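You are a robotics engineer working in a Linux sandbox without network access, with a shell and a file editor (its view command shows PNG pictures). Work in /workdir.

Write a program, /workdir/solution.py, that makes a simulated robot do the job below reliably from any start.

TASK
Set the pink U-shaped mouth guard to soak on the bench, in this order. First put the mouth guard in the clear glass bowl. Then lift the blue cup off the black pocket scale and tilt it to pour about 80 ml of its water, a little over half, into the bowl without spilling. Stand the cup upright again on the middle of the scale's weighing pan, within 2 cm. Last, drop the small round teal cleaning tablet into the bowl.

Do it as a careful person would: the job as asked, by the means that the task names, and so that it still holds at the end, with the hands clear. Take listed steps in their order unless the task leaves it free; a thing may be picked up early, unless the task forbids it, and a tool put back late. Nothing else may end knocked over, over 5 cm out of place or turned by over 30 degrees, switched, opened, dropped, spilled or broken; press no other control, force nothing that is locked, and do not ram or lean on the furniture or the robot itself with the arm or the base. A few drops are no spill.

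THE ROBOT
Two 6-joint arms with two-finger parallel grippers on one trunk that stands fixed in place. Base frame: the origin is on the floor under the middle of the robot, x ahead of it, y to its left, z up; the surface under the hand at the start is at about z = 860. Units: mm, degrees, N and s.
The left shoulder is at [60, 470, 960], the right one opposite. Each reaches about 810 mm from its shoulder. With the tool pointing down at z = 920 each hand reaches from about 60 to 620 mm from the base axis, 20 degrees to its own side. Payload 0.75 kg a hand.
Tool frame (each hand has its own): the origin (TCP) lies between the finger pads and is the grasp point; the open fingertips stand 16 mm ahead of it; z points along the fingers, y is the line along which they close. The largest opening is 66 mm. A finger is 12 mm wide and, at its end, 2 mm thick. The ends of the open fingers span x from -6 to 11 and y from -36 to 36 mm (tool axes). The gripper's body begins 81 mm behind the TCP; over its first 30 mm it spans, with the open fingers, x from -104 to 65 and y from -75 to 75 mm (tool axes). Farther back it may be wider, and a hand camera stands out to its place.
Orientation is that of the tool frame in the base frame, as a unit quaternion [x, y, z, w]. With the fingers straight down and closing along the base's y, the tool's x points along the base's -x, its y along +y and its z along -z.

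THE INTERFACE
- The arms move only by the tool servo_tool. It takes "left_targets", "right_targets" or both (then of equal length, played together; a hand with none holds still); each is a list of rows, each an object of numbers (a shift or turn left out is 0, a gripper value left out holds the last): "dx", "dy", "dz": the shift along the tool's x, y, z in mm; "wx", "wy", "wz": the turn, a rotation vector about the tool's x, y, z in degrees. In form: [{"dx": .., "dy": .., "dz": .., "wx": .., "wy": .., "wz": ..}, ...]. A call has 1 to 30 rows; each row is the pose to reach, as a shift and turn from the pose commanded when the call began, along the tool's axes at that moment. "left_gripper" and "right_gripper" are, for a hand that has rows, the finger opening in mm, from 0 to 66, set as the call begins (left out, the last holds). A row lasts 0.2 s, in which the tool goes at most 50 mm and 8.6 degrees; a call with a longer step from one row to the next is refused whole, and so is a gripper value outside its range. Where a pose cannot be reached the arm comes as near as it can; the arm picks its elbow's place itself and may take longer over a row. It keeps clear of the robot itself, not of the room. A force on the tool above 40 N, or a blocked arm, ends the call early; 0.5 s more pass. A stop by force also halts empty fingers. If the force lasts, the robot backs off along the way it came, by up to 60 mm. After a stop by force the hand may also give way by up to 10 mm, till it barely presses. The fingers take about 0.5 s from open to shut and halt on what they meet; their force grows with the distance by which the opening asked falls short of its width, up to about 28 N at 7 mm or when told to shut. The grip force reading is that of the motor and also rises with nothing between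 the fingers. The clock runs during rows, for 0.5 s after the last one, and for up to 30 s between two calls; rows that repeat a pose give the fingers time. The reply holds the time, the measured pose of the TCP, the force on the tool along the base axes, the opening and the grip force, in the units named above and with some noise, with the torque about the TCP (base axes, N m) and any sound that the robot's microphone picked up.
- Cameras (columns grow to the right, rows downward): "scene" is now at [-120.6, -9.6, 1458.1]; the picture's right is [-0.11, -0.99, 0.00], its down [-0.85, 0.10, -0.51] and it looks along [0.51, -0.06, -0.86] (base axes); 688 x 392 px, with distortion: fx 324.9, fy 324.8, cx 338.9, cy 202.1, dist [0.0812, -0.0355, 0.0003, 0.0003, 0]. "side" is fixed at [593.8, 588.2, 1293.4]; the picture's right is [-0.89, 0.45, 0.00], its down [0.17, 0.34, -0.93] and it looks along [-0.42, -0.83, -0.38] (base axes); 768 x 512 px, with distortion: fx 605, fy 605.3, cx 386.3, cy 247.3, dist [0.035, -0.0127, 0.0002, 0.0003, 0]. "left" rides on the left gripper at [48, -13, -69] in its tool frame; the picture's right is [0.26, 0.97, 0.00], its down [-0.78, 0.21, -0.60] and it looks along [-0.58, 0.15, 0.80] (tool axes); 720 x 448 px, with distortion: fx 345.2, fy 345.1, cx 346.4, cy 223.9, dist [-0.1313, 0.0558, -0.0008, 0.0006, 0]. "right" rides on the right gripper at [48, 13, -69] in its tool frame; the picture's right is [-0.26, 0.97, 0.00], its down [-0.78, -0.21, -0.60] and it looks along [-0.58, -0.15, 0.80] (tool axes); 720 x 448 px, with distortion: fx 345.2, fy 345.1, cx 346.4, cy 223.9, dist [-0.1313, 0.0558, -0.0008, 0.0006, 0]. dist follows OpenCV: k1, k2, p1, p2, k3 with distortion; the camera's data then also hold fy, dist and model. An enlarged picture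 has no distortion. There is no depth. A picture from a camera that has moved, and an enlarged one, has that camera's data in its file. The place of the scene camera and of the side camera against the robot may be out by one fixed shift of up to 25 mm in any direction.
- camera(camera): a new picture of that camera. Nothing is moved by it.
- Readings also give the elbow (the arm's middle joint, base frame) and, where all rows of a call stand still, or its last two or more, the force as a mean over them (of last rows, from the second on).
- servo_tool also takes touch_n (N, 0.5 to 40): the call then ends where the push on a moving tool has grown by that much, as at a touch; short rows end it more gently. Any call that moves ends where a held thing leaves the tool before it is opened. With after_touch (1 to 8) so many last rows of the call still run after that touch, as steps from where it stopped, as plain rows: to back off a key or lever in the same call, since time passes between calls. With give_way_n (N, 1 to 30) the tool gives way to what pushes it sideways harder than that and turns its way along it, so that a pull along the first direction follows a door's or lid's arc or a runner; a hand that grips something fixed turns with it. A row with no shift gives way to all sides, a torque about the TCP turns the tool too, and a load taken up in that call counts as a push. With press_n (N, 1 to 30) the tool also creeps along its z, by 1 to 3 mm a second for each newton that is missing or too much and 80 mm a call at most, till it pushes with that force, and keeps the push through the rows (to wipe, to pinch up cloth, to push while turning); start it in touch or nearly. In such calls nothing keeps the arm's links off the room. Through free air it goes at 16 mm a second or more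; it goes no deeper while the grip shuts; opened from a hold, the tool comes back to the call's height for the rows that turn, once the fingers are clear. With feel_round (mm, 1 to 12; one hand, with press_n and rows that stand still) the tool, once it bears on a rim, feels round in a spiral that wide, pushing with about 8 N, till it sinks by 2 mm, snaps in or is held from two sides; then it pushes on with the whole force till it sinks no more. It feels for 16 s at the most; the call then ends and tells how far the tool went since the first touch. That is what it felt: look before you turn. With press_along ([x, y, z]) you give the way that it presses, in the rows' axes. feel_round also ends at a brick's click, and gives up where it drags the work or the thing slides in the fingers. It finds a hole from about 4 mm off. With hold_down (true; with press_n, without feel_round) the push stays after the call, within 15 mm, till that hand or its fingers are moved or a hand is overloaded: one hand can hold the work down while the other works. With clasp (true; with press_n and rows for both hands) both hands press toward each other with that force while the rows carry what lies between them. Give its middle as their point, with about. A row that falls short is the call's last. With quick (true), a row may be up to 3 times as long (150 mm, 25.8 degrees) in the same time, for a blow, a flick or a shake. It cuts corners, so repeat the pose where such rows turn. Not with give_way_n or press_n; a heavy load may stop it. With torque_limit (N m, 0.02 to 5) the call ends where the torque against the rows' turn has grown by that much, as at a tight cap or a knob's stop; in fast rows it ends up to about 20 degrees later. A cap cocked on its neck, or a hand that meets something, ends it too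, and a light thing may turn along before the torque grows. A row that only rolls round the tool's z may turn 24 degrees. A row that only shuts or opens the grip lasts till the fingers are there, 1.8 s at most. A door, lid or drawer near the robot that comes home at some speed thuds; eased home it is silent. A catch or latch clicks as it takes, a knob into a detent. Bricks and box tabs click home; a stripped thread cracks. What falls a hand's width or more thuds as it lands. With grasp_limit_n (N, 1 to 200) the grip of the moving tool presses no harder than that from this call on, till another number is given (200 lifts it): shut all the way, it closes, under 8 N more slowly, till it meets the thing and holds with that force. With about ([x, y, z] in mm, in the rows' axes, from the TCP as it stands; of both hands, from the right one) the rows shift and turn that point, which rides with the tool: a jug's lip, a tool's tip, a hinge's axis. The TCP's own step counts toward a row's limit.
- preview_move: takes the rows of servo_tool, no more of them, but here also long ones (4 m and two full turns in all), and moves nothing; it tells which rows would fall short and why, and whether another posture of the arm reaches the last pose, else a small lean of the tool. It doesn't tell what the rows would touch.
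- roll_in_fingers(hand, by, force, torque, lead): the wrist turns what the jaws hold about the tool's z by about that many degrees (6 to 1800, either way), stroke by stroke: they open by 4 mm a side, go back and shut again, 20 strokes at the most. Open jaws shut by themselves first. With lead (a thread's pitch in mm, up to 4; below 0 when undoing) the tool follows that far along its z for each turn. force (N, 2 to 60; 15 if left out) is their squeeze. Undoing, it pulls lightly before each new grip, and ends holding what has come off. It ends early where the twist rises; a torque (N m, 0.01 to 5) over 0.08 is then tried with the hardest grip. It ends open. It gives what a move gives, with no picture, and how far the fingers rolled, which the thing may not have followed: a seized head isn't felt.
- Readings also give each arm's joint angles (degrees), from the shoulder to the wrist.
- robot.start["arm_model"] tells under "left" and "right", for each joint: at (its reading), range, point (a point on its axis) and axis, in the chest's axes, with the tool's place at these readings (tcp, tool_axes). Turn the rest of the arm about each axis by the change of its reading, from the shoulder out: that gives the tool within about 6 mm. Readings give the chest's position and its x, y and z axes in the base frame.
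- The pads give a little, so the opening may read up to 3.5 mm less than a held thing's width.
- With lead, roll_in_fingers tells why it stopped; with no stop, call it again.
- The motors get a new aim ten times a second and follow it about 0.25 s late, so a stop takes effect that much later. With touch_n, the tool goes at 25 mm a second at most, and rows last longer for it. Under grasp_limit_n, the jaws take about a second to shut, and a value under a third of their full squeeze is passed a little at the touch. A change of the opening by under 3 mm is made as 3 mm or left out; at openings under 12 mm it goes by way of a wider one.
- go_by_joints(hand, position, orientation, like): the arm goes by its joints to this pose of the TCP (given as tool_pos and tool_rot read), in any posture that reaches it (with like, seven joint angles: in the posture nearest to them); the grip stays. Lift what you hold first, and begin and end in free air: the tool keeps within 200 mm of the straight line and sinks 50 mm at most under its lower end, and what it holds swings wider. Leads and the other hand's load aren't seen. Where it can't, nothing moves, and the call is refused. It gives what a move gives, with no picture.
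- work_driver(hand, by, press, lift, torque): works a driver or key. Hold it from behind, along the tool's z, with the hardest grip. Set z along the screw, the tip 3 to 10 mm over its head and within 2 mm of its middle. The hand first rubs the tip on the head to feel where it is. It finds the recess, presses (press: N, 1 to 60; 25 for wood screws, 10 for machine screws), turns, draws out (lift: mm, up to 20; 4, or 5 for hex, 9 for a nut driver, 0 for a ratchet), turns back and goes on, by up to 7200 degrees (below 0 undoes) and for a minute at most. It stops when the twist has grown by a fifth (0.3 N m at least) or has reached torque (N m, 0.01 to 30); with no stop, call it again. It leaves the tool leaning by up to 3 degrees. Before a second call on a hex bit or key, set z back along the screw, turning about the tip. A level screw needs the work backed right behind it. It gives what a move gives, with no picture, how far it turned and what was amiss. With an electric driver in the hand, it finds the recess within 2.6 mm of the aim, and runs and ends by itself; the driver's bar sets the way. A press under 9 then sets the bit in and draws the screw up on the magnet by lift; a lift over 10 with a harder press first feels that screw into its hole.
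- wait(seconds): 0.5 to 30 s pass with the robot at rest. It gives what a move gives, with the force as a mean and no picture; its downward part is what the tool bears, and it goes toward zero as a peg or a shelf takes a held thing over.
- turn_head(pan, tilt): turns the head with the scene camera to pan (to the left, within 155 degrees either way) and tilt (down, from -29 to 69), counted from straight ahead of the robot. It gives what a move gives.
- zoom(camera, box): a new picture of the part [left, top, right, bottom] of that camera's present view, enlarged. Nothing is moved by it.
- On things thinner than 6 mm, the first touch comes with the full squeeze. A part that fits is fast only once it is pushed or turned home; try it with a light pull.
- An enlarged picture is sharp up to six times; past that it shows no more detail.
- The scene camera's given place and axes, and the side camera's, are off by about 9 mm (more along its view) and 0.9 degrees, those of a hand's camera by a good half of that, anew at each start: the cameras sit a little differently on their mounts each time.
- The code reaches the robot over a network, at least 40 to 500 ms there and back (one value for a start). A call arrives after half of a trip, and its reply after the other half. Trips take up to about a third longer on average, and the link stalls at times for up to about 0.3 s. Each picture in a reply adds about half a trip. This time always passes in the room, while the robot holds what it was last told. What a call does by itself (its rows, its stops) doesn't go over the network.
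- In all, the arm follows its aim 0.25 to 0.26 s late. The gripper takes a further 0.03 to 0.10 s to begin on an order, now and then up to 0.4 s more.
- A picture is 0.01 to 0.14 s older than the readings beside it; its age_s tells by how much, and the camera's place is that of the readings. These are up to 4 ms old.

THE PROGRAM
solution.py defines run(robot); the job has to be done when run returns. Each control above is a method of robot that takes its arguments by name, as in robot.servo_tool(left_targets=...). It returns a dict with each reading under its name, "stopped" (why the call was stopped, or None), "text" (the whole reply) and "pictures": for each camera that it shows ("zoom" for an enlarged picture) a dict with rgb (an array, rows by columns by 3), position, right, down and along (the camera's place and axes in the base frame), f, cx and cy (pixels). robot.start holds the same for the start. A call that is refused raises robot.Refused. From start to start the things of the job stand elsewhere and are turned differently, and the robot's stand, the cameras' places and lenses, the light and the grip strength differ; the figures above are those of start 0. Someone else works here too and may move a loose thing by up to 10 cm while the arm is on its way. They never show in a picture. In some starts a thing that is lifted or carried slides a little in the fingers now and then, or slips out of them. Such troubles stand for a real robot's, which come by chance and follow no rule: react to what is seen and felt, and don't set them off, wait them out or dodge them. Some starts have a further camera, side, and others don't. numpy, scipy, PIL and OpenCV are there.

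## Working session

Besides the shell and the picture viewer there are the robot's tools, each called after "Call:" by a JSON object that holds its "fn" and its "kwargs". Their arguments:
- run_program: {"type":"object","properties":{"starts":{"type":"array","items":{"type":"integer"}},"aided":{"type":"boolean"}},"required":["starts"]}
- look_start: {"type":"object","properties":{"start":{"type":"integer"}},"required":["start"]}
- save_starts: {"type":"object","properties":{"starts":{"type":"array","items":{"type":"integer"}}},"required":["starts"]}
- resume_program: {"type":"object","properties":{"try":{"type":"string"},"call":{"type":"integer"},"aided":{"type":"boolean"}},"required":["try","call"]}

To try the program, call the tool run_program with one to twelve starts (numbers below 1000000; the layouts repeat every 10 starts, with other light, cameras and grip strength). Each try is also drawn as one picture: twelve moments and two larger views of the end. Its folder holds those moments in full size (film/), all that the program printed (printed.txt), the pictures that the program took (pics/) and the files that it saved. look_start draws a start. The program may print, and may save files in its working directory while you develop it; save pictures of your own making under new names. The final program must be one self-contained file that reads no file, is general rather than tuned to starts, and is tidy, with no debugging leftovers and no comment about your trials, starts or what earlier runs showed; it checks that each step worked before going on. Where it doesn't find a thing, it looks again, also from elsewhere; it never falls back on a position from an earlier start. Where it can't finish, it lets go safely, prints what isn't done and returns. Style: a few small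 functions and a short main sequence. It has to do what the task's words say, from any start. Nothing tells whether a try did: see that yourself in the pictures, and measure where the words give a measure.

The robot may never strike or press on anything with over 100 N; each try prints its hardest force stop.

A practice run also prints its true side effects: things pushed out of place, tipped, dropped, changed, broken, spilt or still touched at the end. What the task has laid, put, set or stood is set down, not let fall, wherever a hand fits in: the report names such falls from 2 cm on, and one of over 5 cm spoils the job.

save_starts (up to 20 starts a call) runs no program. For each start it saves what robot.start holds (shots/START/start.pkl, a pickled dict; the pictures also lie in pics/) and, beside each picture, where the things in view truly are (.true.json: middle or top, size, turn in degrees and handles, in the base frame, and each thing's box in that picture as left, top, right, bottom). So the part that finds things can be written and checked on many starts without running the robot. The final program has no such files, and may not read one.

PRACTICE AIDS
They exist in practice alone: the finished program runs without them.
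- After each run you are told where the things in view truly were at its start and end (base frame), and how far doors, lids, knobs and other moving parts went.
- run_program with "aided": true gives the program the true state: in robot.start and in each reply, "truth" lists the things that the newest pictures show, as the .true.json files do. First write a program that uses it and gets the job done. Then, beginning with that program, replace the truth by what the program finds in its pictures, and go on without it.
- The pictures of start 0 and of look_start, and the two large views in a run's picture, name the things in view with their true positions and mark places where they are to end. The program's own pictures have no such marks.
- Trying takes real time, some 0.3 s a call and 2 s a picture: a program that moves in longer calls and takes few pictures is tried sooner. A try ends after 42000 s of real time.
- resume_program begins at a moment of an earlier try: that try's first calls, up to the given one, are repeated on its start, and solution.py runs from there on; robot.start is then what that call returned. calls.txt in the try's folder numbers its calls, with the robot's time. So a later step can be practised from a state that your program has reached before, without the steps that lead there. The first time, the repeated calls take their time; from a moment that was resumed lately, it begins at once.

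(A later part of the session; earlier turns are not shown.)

View /workdir/runs/078_start1082/film.png

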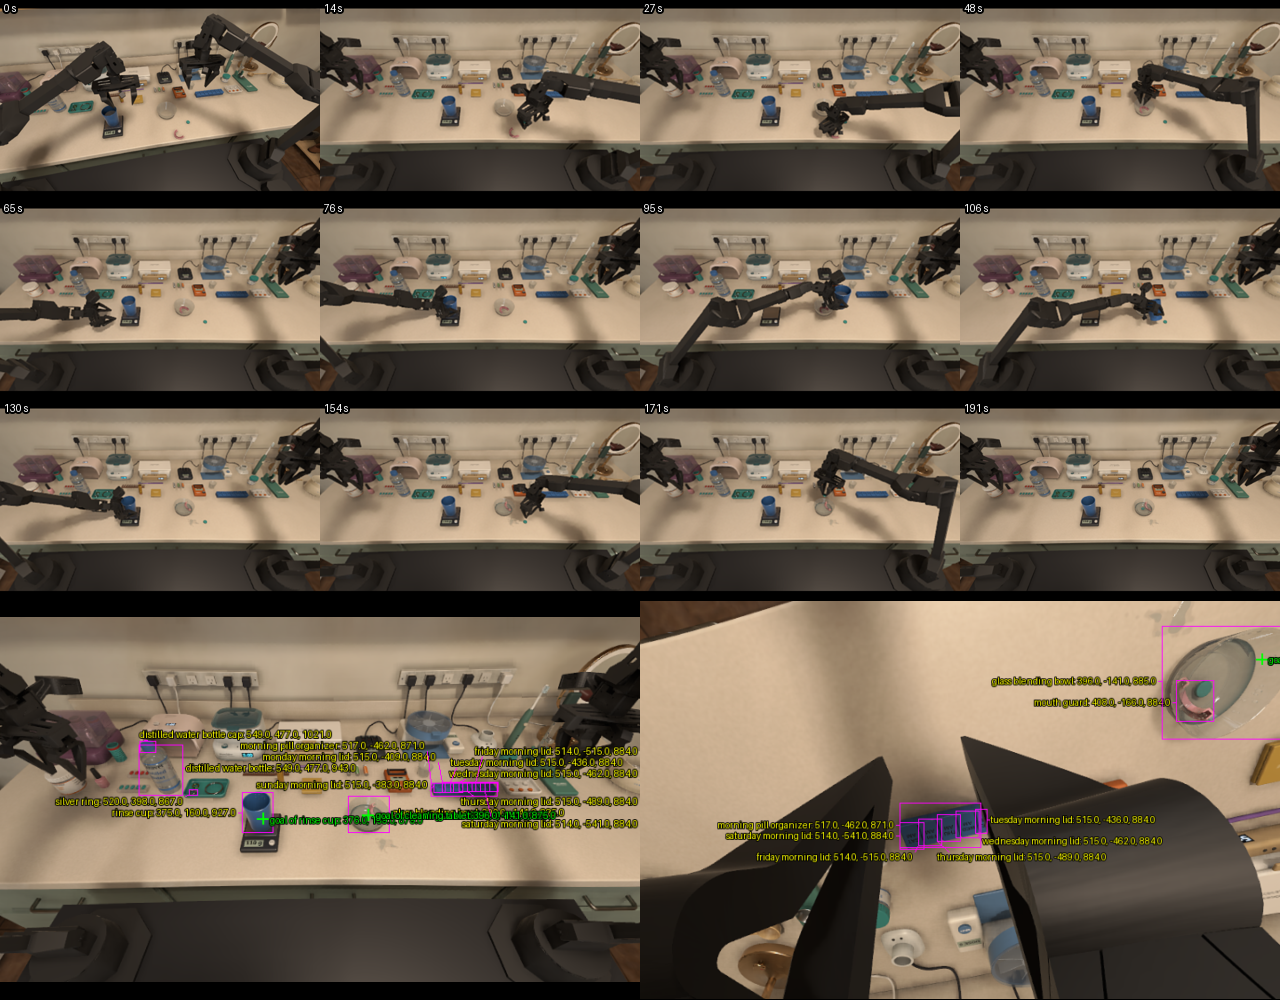

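View /tmp/m.png

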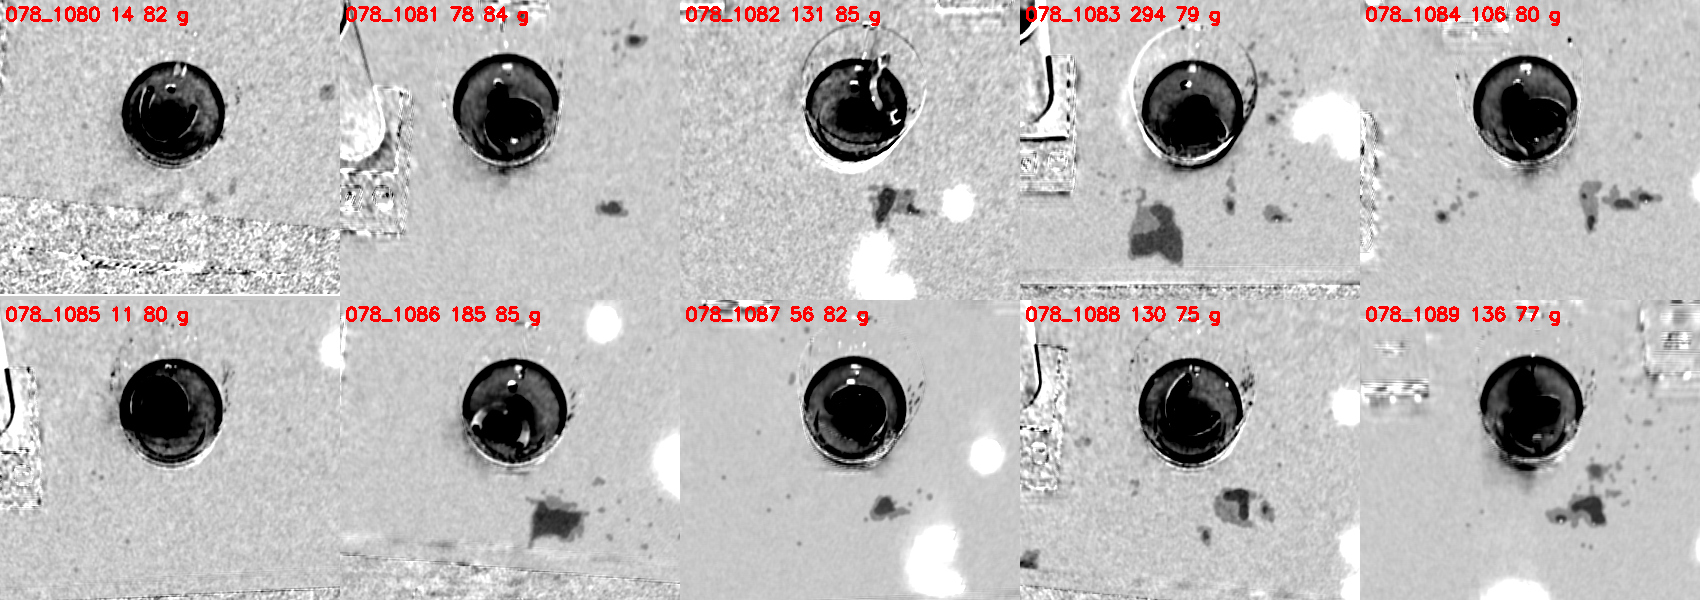

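```bash
cd /workdir; cat mk.sh; cat dev/wrap.py; echo ----; cat dev/exp_pour.py; echo ----; ls runs | sed 's/_start.*//' | uniq -c | awk '{printf "%s:%s ", $2,$1}'; echo; ls dev; for d in $(ls -d runs/*| awk -F_ '!s[$1]++'); do echo "$d $(grep -hE '^POUR|^TRY' $d/solution.py | tail -2 | tr '\n' ' ' | cut -c1-170)"; done
```

```text
#!/bin/bash
# mk.sh [final] : build solution.py
cd /workdir; python3 - "$@" <<'P'
import sys
s=open('dev/main.py').read().replace('@@FIGURES@@',open('dev/figures.txt').read())
if sys.argv[1:]!=['final']: s+=open('dev/wrap.py').read()+''.join('\n'+a for a in sys.argv[1:])+'\n'
open('solution.py','w').write(s)
P
python3 -c "import solution"


# ===== development wrapper
import pickle as _pk, sys as _sys, builtins as _bi, traceback as _tb
np.set_printoptions(precision=1, suppress=True, linewidth=220)
_S = dict(log=None, n=0, T={}, time=0)
def _log(*a):
    if _S['log']: _bi.print(*a, file=_S['log'], flush=True)
def print(*a):
    _bi.print(*a); _log('>>', *a)
def _who(d=2):
    f = _sys._getframe(d); out = []
    while f and len(out) < 2:
        if f.f_code.co_name not in ('play', 'move', 'shift', 'steer', 'grip', '_play', 'run', '_call', '<lambda>', 'look', 'w', 'find', 'survey', 'carry', 'confirm', 'see_through'): out.append(f.f_code.co_name)
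        f = f.f_back
    return out[0]
_NAMES = {'mouth guard': 'g', 'cleaning tablet': 't', 'rinse cup': 'c', 'glass blending bowl': 'b', 'pocket scale pan': 'p'}
class _Spy:
    def __init__(s, r): s.r = r; s.start = r.start; s.Refused = r.Refused
    def __getattr__(s, k):
        def _call(**kw):
            r = getattr(s.r, k)(**kw); _S['n'] += 1; _S['last'] = r; _S['time'] = r.get('time', _S['time'])
            if r.get('stopped'): _log('   STOPPED', r['stopped'][:110])
            for l in r['text'].split('\n'):
                if 'out of reach' in l or 'sound' in l or 'hear' in l or 'left the' in l: _log('   TEXT', l[:150])
            for x in r.get('truth') or []:
                n = _NAMES.get(x['name'])
                if n:
                    c = np.array(x.get('centre', x.get('top')), float)
                    if n not in _S['T'] or np.linalg.norm(c - _S['T'][n]) > 2.5: _log('      true', n, c, 'tilt', x.get('tilt', ''), '#%d' % _S['n'])
                    if n not in _S['T'] or np.linalg.norm(c - _S['T'][n]) > 2.5: _S['T'][n] = c
            return r
        return _call
_play0 = Arm.play
def _play(s, poses, grip=None, **o):
    try: _play0(s, poses, grip, **o)
    finally: _log('#%d' % _S['n'], s.side[0], _who(), 'pos', s.pos, 'att', s.goal[3:], 'lag', s.goal[:3] - s.pos, 'w', s.width, 'F', np.array(_S['last'][s.side + '_force']).round())
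Arm.play = _play
_grip0 = Arm.grip
def _grip(s, *a):
    _grip0(s, *a); _log('#%d' % _S['n'], s.side[0], 'grip', a, 'pos', s.pos, 'w', s.width, 'sq', s.squeeze)
Arm.grip = _grip
_sees0 = Head.sees_in
def _sees(s, b, p):
    r = _sees0(s, b, p); _log('  #%d sees_in' % _S['n'], p.name, r); return r
Head.sees_in = _sees
_fit0 = fit
def fit(*a):
    R, t, q = _fit0(*a)
    if _S.get('quiet') is not None: _S['quiet'].append(q); return R, t, q
    _log('  #%d fit' % _S['n'], _who(), t, 'axis', R[:, 2] * 57.3, 'q %.2f' % q); return R, t, q
def _rec(name):
    f = globals()[name]
    def w(view, *a):
        item = dict(view=dict(view.__dict__, rgb=np.uint8(view.rgb)), args=[tuple(x) if isinstance(x, Patch) else x for x in a], out=None)
        try:
            item['out'] = f(view, *a)
            if name == 'find_patches': _log('  #%d patch' % _S['n'], a[0].name[4:10], *[x for o in item['out'] for x in (o.mean(0)[:2], np.sort(cv2.minAreaRect(np.float32(o[:, :2]))[1]))])
            if name == 'read_display': _log('  grams', item['out'])
            return item['out']
        finally:
            if _S['log']: _pk.dump(item, open('v%03d_%s.pkl' % (_S['n'], name), 'wb'))
    globals()[name] = w
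for _n in ('find_patches', 'see_cup', 'see_bowl', 'read_display'): _rec(_n)
_look0 = HeldCup.look
def _look(s):
    _S['quiet'] = []
    try: _look0(s)
    finally:
        q = _S.pop('quiet'); h = -s.foot @ s.axis
        _log('  #%d inhand w %.1f h %.0f d %.0f swing %.0f q %.2f n %d' % (_S['n'], s.arm.width, h, np.linalg.norm(s.foot + h * s.axis), np.degrees(np.arctan2(s.axis[2], -s.axis[0])) + 35, max(q), len(q)))
HeldCup.look = _look
_run0 = run
def run(robot):
    _S['log'] = open('log.txt', 'w')
    try: _run0(_Spy(robot))
    except Exception: _log(_tb.format_exc()); raise
def _strip(o): return {k: (dict(v.__dict__, rgb=np.uint8(v.rgb[:2, :2])) if isinstance(v, View) else v) for k, v in o.__dict__.items() if k not in ('robot', 'arm', 'head', 'cup')}
_job0 = Job.__init__
def _job(s, r): _S['job'] = s; _job0(s, r)
Job.__init__ = _job
_follow0 = HeldCup.follow
def _follow(s, bowl):
    b = _follow0(s, bowl); j = _S['job']
    _pk.dump(dict(n=_S['n'], bowl=b, full=j.full, cup=_strip(s), left=_strip(j.left), right=_strip(j.right), head=_strip(j.head)), open('state.pkl', 'wb')); _log('STATE', _S['n'])
    return b
HeldCup.follow = _follow
def _restore(robot, path):
    _S['log'] = open('log.txt', 'w'); st = _pk.load(open(path, 'rb')); r = _Spy(robot); _S['n'] = st['n']
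    def mk(c, d, **k):
        o = c.__new__(c); o.__dict__.update(d, **k); return o
    head = mk(Head, st['head'], robot=r); head.wide = mk(View, head.wide)
    left, right = mk(Arm, st['left'], robot=r, cup=None, aside=np.zeros(3)), mk(Arm, st['right'], robot=r, cup=None, aside=np.zeros(3))
    left.cup = mk(HeldCup, st['cup'], arm=left, head=head)
    _S["job"] = mk(Job, {}, head=head, left=left, right=right, full=st['full'], aim=WATER, hold=None); return _S["job"], st["bowl"]
----
def run(robot):
    job, bowl = _restore(robot, '/workdir/runs/%s/state.pkl' % TRY)
    job.left.note(robot.start); _S['last'] = robot.start
    job.head.look(WORK_AREA, 250)
    job.left.cup.pour(bowl, 195, 115)
    job.left.cup.bring_back()
    job.head.look(WORK_AREA, 250)
    job.left.cup.set_down(); job.left.cup.release(); clear(job.left)
    print(195 - job.head.scale()[1], 'g;')
----
002:1 003:6 004:1 005:1 006:1 007:1 008:1 009:2 010:1 011:1 012:1 013:2 014:2 015:1 016:1 017:1 018:5 019:2 020:1 021:7 022:2 023:3 024:1 025:1 026:1 027:1 028:1 029:1 030:1 031:1 032:10 033:4 034:10 035:1 036:1 037:1 038:10 039:1 040:1 041:1 042:1 043:1 044:1 045:1 046:1 047:1 048:1 049:1 050:1 051:1 052:1 053:1 054:1 055:4 056:6 057:1 058:10 059:10 060:3 061:10 062:1 063:1 064:3 065:1 066:1 067:1 068:1 069:1 070:1 071:1 072:1 073:10 074:1 075:1 076:10 077:1 078:10 
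arm.py
bowl_sat.py
cupfit0.py
cups.py
disp.py
e1.py
e2.py
e3.py
e4.py
e5.py
e6.py
exp_base.py
exp_from76.py
exp_grip.py
exp_grip2.py
exp_grip3.py
exp_grip4.py
exp_lift.py
exp_pour.py
exp_rel.py
exp_rest.py
exp_seat.py
exp_slide.py
figs.py
figures.txt
fingerfit.py
gb.py
guardshape.py
hv.py
ik.py
inhand.py
inhand2.py
inhand3.py
inhand4.py
inhand5.py
labels.txt
lib0.py
lip.py
lip2.py
main.py
main_032.py
main_038.py
main_056.py
main_058.py
main_059.py
main_061.py
main_070.py
main_076.py
main_v19.py
pnp0.py
seesin.py
seesin2.py
show.py
solution_058_final.py
solution_059_final.py
solution_073_final.py
solution_076_final.py
t1.py
t10.py
t2.py
t3.py
t4.py
t5.py
t6.py
t7.py
t8.py
t9.py
tips0.py
track.py
util.py
vis.py
wet.py
wet2.py
wrap.py
wv.py
x_pour.py
x_see.py
x_view.py
zm.py
runs/002_start0 
runs/003_start10 
runs/004_start0 
runs/005_start3 
runs/006_start0 
runs/007_start2 
runs/008_start2 
runs/009_start20 
runs/010_start20 
runs/011_start2 
runs/012_start2 
runs/013_start1 
runs/014_start1 
runs/015_start1 
runs/016_start1 
runs/017_start1 
runs/018_start0 
runs/019_start1 
runs/020_start3 
runs/021_start1 
runs/022_start105 POUR = np.array([-14, 0, 0, 0, 0, 0, 0, -14])       # the tilt row by row, counted from that of the wanted weight 
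runs/023_start1 POUR = np.array([-14, 0, 0, 0, 0, 0, 0, -14])       # the tilt row by row, counted from that of the wanted weight 
runs/024_start106 POUR = np.array([-14, 0, 0, 0, 0, 0, 0, -14])       # the tilt row by row, counted from that of the wanted weight POUR = np.array([-22, -17, -11, -6, 0, 0, 0, 0, 0, 0, 0,
runs/025_start106 POUR = np.array([-22, -17, -11, -6, 0, 0, 0, 0, 0, 0, 0, -6, -11, -17, -22])       # the tilt row by row, counted from that of the wanted weight 
runs/026_start106 POUR = np.array([-22, -17, -11, -6, 0, 0, 0, 0, 0, 0, 0, -6, -11, -17, -22])       # the tilt row by row, counted from that of the wanted weight POUR=np.array([-22,-17,-1
runs/027_start106 POUR = np.array([-22, -17, -11, -6, 0, 0, 0, 0, 0, 0, 0, -6, -11, -17, -22])       # the tilt row by row, counted from that of the wanted weight POUR=np.r_[-24,np.linspac
runs/028_start106 POUR = np.array([-22, -17, -11, -6, 0, 0, 0, 0, 0, 0, 0, -6, -11, -17, -22])       # the tilt row by row, counted from that of the wanted weight POUR=np.r_[-24,np.linspac
runs/029_start106 POUR = np.array([-22, -17, -11, -6, 0, 0, 0, 0, 0, 0, 0, -6, -11, -17, -22])       # the tilt row by row, counted from that of the wanted weight POUR=np.array([-22,-17,-1
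runs/030_start105 POUR = np.array([-22, -17, -11, -6, 0, 0, 0, 0, 0, 0, 0, -6, -11, -17, -22])       # the tilt row by row, counted from that of the wanted weight POUR=np.array([-22,-17,-1
runs/031_start1 POUR = np.array([-22, -17, -11, -6, 0, 0, 0, 0, 0, 0, 0, -6, -11, -17, -22])       # the tilt row by row, counted from that of the wanted weight POUR=np.array([-22,-17,-1
runs/032_start200 POUR = np.array([-23, -18, -13, -8, -4, 0, 0, 0, 0, -8, -16, -23]) 
runs/033_start202 POUR = np.array([-23, -18, -13, -8, -4, 0, 0, 0, 0, -8, -16, -23]) 
runs/034_start310 POUR = np.array([-23, -18, -13, -8, -4, 0, 0, 0, 0, -8, -16, -23]) 
runs/035_start313 POUR = np.array([-23, -18, -13, -8, -4, 0, 0, 0, 0, -8, -16, -23]) 
runs/036_start313 POUR = np.array([-23, -18, -13, -8, -4, 0, 0, 0, 0, -8, -16, -23]) 
runs/037_start313 POUR = np.array([-23, -18, -13, -8, -4, 0, 0, 0, 0, -8, -16, -23]) 
runs/038_start420 POUR = np.array([-23, -18, -13, -8, -4, 0, 0, 0, 0, -8, -16, -23]) 
runs/039_start426 POUR = np.array([-23, -18, -13, -8, -4, 0, 0, 0, 0, -8, -16, -23]) 
runs/040_start426 POUR = np.array([-23, -18, -13, -8, -4, 0, 0, 0, 0, -8, -16, -23]) 
runs/041_start426 POUR = np.array([-23, -18, -13, -8, -4, 0, 0, 0, 0, -8, -16, -23]) 
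runs/042_start429 POUR = np.array([-23, -18, -13, -8, -4, 0, 0, 0, 0, -8, -16, -23]) 
runs/043_start425 POUR = np.array([-23, -18, -13, -8, -4, 0, 0, 0, 0, -8, -16, -23]) 
runs/044_start428 POUR = np.array([-23, -18, -13, -8, -4, 0, 0, 0, 0, -8, -16, -23]) 
runs/045_start429 POUR = np.array([-23, -18, -13, -8, -4, 0, 0, 0, 0, -8, -16, -23]) 
runs/046_start429 POUR = np.array([-23, -18, -13, -8, -4, 0, 0, 0, 0, -8, -16, -23]) 
runs/047_start425 POUR = np.array([-23, -18, -13, -8, -4, 0, 0, 0, 0, -8, -16, -23]) 
runs/048_start428 POUR = np.array([-23, -18, -13, -8, -4, 0, 0, 0, 0, -8, -16, -23]) 
runs/049_start426 POUR = np.array([-23, -18, -13, -8, -4, 0, 0, 0, 0, -8, -16, -23]) 
runs/050_start428 POUR = np.array([-23, -18, -13, -8, -4, 0, 0, 0, 0, -8, -16, -23]) 
runs/051_start425 POUR = np.array([-23, -18, -13, -8, -4, 0, 0, 0, 0, -8, -16, -23]) 
runs/052_start429 POUR = np.array([-23, -18, -13, -8, -4, 0, 0, 0, 0, -8, -16, -23]) 
runs/053_start426 POUR = np.array([-23, -18, -13, -8, -4, 0, 0, 0, 0, -8, -16, -23]) 
runs/054_start426 POUR = np.array([-23, -18, -13, -8, -4, 0, 0, 0, 0, -8, -16, -23]) 
runs/055_start425 POUR = np.array([-23, -18, -13, -8, -4, 0, 0, 0, 0, -8, -16, -23]) 
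runs/056_start203 POUR = np.array([-23, -18, -13, -8, -4, 0, 0, 0, 0, -8, -16, -23]) 
runs/057_start425 POUR = np.array([-23, -18, -13, -8, -4, 0, 0, 0, 0, -8, -16, -23]) TRY='056_start425' 
runs/058_start530 POUR = np.array([-23, -18, -13, -8, -4, 0, 0, 0, 0, -8, -16, -23]) 
runs/059_start640 POUR = np.array([-23, -18, -13, -8, -4, 0, 0, 0, 0, -8, -16, -23]) 
runs/060_start643 POUR = np.array([-23, -18, -13, -8, -4, 0, 0, 0, 0, -8, -16, -23]) 
runs/061_start750 POUR = np.array([-23, -18, -13, -8, -4, 0, 0, 0, 0, -8, -16, -23]) 
runs/062_start758 POUR = np.array([-23, -18, -13, -8, -4, 0, 0, 0, 0, -8, -16, -23]) 
runs/063_start751 POUR = np.array([-23, -18, -13, -8, -4, 0, 0, 0, 0, -8, -16, -23]) 
runs/064_start751 POUR = np.array([-23, -18, -13, -8, -4, 0, 0, 0, 0, -8, -16, -23]) 
runs/065_start751 POUR = np.array([-23, -18, -13, -8, -4, 0, 0, 0, 0, -8, -16, -23]) 
runs/066_start758 POUR = np.array([-23, -18, -13, -8, -4, 0, 0, 0, 0, -8, -16, -23]) 
runs/067_start751 POUR = np.array([-23, -18, -13, -8, -4, 0, 0, 0, 0, -8, -16, -23]) 
runs/068_start758 POUR = np.array([-23, -18, -13, -8, -4, 0, 0, 0, 0, -8, -16, -23]) 
runs/069_start751 POUR = np.array([-23, -18, -13, -8, -4, 0, 0, 0, 0, -8, -16, -23]) 
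runs/070_start751 POUR = np.array([-23, -18, -13, -8, -4, 0, 0, 0, 0, -8, -16, -23]) 
runs/071_start751 POUR = np.array([-23, -18, -13, -8, -4, 0, 0, 0, 0, -8, -16, -23]) 
runs/072_start751 POUR = np.array([-23, -18, -13, -8, -4, 0, 0, 0, 0, -8, -16, -23]) 
runs/073_start860 POUR = np.array([-23, -18, -13, -8, -4, 0, 0, 0, 0, -8, -16, -23]) 
runs/074_start755 TRY='061_start755' POUR = np.array([-23, -20, -18, -16, -14, -12, -10, -8, -6, -4, -2, 0, 0, 0, 0, 0, 0, 0, 0, -4, -8, -16, -23]) 
runs/075_start867 POUR = np.array([-23, -18, -13, -8, -4, 0, 0, 0, 0, -8, -16, -23]) 
runs/076_start970 POUR = np.array([-23, -18, -13, -8, -4, 0, 0, 0, 0, -8, -16, -23]) 
runs/077_start972 POUR = np.array([-23, -18, -13, -8, -4, 0, 0, 0, 0, -8, -16, -23]) 
runs/078_start1080 POUR = np.array([-23, -18, -13, -8, -4, 0, 0, 0, 0, -8, -16, -23]) 
```

```bash
cd /workdir/runs; cat ../dev/lip2.py; python3 ../dev/lip2.py 078_start108? 076_start97? 073_start86? 2>&1 | tail -40; python3 ../dev/wet2.py 061_start75? 073_start86? 076_start97?; python3 -c "
import cv2; m=cv2.imread('/tmp/m.png'); cv2.imwrite('/tmp/m2.png',cv2.resize(m,None,fx=0.75,fy=0.75,interpolation=cv2.INTER_AREA))"
```

```text
# where the lip was at the pour (head frame), from the pictures of a try
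import sys,glob,json,pickle; sys.path.insert(0,'/workdir'); sys.path.insert(0,'/workdir/dev')
from seesin import *
ST=pickle.load(open('/workdir/shots/0/start.pkl','rb'))
def one(d):
  try:
    fs=sorted(glob.glob(d+'/pics/*.png')); Z=[f for f in fs if 'zoom' in f]; kinds=''.join(f.split('_')[-1][0] for f in fs)
    v=V(Z[1]); p=find_patch(v,DISPLAY,v.points(v.size[None]/2,877)[0],40); m,r,t=display_pose(p); pan=m+12.7*r+65.7*t+2*UP
    rise=PAN-see_cup(V(Z[3]),LEVEL,pan,48,36,0.6)[1][2]
    def H(f): v=V(f); v.place[2]+=rise; return v
    i=kinds.rindex('zlzlzzl')
    v=H(fs[i]); bowl=see_bowl(v,v.points(v.size[None]/2,885)[0]-25*UP,60)
    v0=View(ST['pictures']['left']); R0=Rotation.from_quat(ST['left_tool_rot']).as_matrix(); M=R0.T@v0.axes, R0.T@(v0.place-ST['left_tool_pos'])
    def tool(f): v=V(f); R=v.axes@M[0].T; return R, v.place-R@M[1]
    (R1,p1),(R2,p2)=tool(fs[i+3]),tool(fs[i+6])
    a=Arm.__new__(Arm); a.shoulder=np.array([60,470,1060.]); a.yaw=-20
    A=a.axes(p1,35).T@a.axes(p1)
    v=H(fs[i+4]); c=v.points(v.size[None]/2,(p1+R1@A@[-18,0,23])[2])[0]
    Rc,tc,q1=fit_cup(v,R1@A,c-48*(R1@A)[:,2],21,16); Rc,tc,q1=fit_cup(v,Rc,tc,6,8)
    Rd,td,q2=fit_cup(H(fs[i+5]),R2@R1.T@Rc,tc+p2-p1,15,0)
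    pivot=td+Rd@SEAT
    for r in np.arange(0,-60,-0.5):
        T=turn(R2[:,2]*r); ax=T@Rd[:,2]
        if ax[2]<np.cos(np.radians(71)): break
    lip=pivot+T@(td-pivot)+95*ax+36*unit(ax*ax[2]-UP); ah=unit(ax*[1,1,0]); e=lip-bowl
    return '%s lip ahead %3.0f left %3.0f z %3.0f pitch %2.0f moved %s q %.1f'%(d[9:],e@ah,e@np.cross(UP,ah),e[2],np.degrees(-np.arcsin(R2[2,2])),((p2-p1)@a.axes(p1)).round().astype(int),q2)
  except Exception as e: return '%s %r'%(d[9:],e)
with Pool(4) as p: print('\n'.join(sorted(p.map(one,sys.argv[1:]),key=lambda s:s[2]+s)))
860 lip ahead -20 left  12 z  83 pitch 36 moved [-16  -3 -29] q 0.7
970 lip ahead -21 left  10 z  83 pitch 36 moved [-13   1 -23] q 0.7
861 lip ahead -16 left   4 z  76 pitch 35 moved [ -4   4 -42] q 0.7
971 lip ahead -17 left   4 z  82 pitch 35 moved [ -8   5 -25] q 0.7
862 lip ahead -21 left  14 z  76 pitch 37 moved [-14  -6 -30] q 0.7
972 lip ahead -22 left  14 z  76 pitch 36 moved [-18  -4 -33] q 0.7
863 lip ahead -19 left   9 z  75 pitch 35 moved [ -2   0 -29] q 0.7
973 lip ahead -21 left   8 z  86 pitch 35 moved [ -6   0 -13] q 0.7
864 lip ahead -19 left  11 z  87 pitch 35 moved [-10  -6 -25] q 0.7
974 lip ahead -18 left   9 z  87 pitch 35 moved [ -9  -3 -20] q 0.6
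865 lip ahead -17 left   6 z  89 pitch 35 moved [ -6  -8 -16] q 0.7
975 lip ahead -15 left   7 z  81 pitch 35 moved [ -8   7 -23] q 0.7
866 lip ahead -17 left   8 z  77 pitch 37 moved [-12   4 -37] q 0.7
976 lip ahead -19 left   8 z  81 pitch 37 moved [-12  -3 -36] q 0.7
867 lip ahead -22 left  10 z  79 pitch 37 moved [ -6   0 -25] q 0.6
977 lip ahead -20 left  10 z  80 pitch 37 moved [ -8   1 -23] q 0.6
1080 lip ahead -19 left   9 z  86 pitch 36 moved [ -8   2 -15] q 0.7
1081 lip ahead -18 left   5 z  77 pitch 35 moved [ -4   5 -35] q 0.7
1082 lip ahead -20 left  11 z  76 pitch 37 moved [-16  -9 -31] q 0.7
1083 lip ahead -20 left   7 z  75 pitch 35 moved [  2   6 -30] q 0.7
1084 Trouble('the cup is not to be seen')
1085 lip ahead -17 left   6 z  77 pitch 35 moved [ -5  11 -28] q 0.7
1086 lip ahead -20 left   9 z  81 pitch 37 moved [-15  -2 -35] q 0.7
1087 lip ahead -17 left   6 z  73 pitch 38 moved [-11   4 -28] q 0.6
1088 lip ahead -16 left  -1 z  78 pitch 35 moved [  3   2 -14] q 0.7
1089 lip ahead -16 left   2 z  73 pitch 35 moved [  1   7 -16] q 0.7
868 lip ahead -20 left   1 z  80 pitch 35 moved [  6   5 -15] q 0.7
978 lip ahead -16 left   2 z  78 pitch 35 moved [  4  -2 -17] q 0.7
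869 lip ahead -13 left  -2 z  69 pitch 36 moved [  0   0 -15] q 0.6
979 lip ahead -18 left   3 z  81 pitch 35 moved [ 0 -7 -6] q 0.6
```

View /tmp/m2.png

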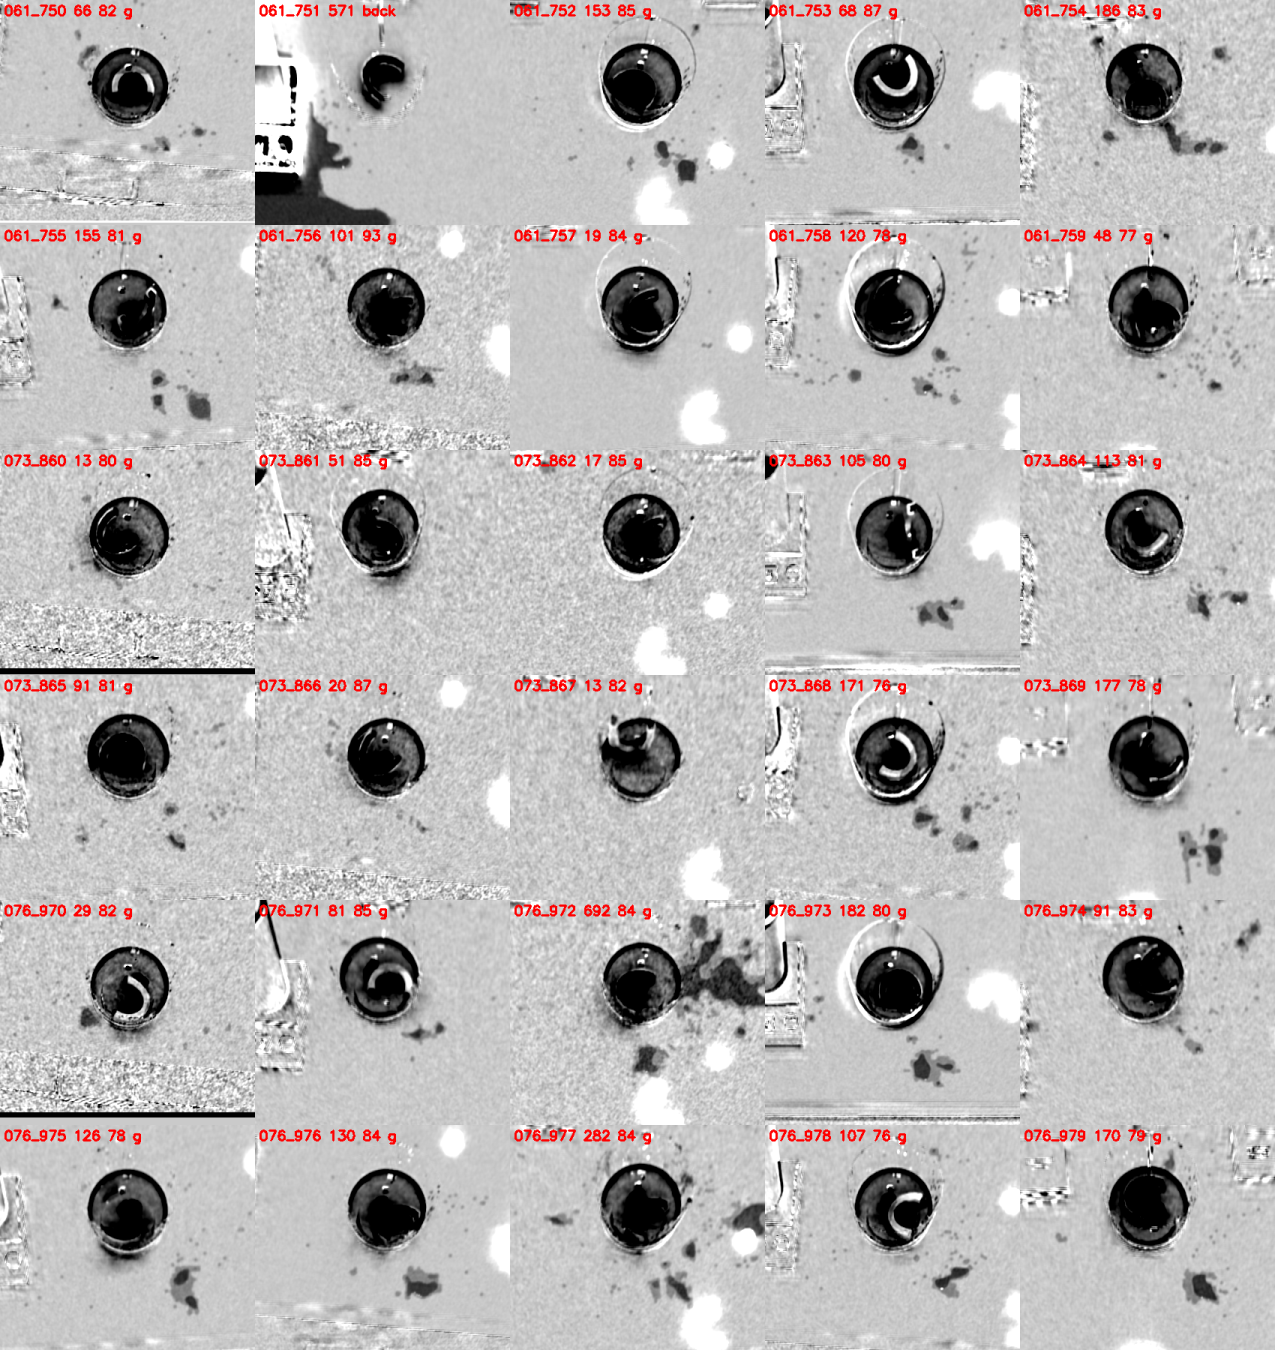

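```bash
cd /workdir && cmp solution.py runs/078_start1089/solution.py && cmp solution.py runs/076_start970/solution.py && echo "identical to the tested file"; grep -nE "open\(|pickle|truth|imwrite|imread" solution.py || echo "no file access, no aids"
```

```text
identical to the tested file
no file access, no aids
```

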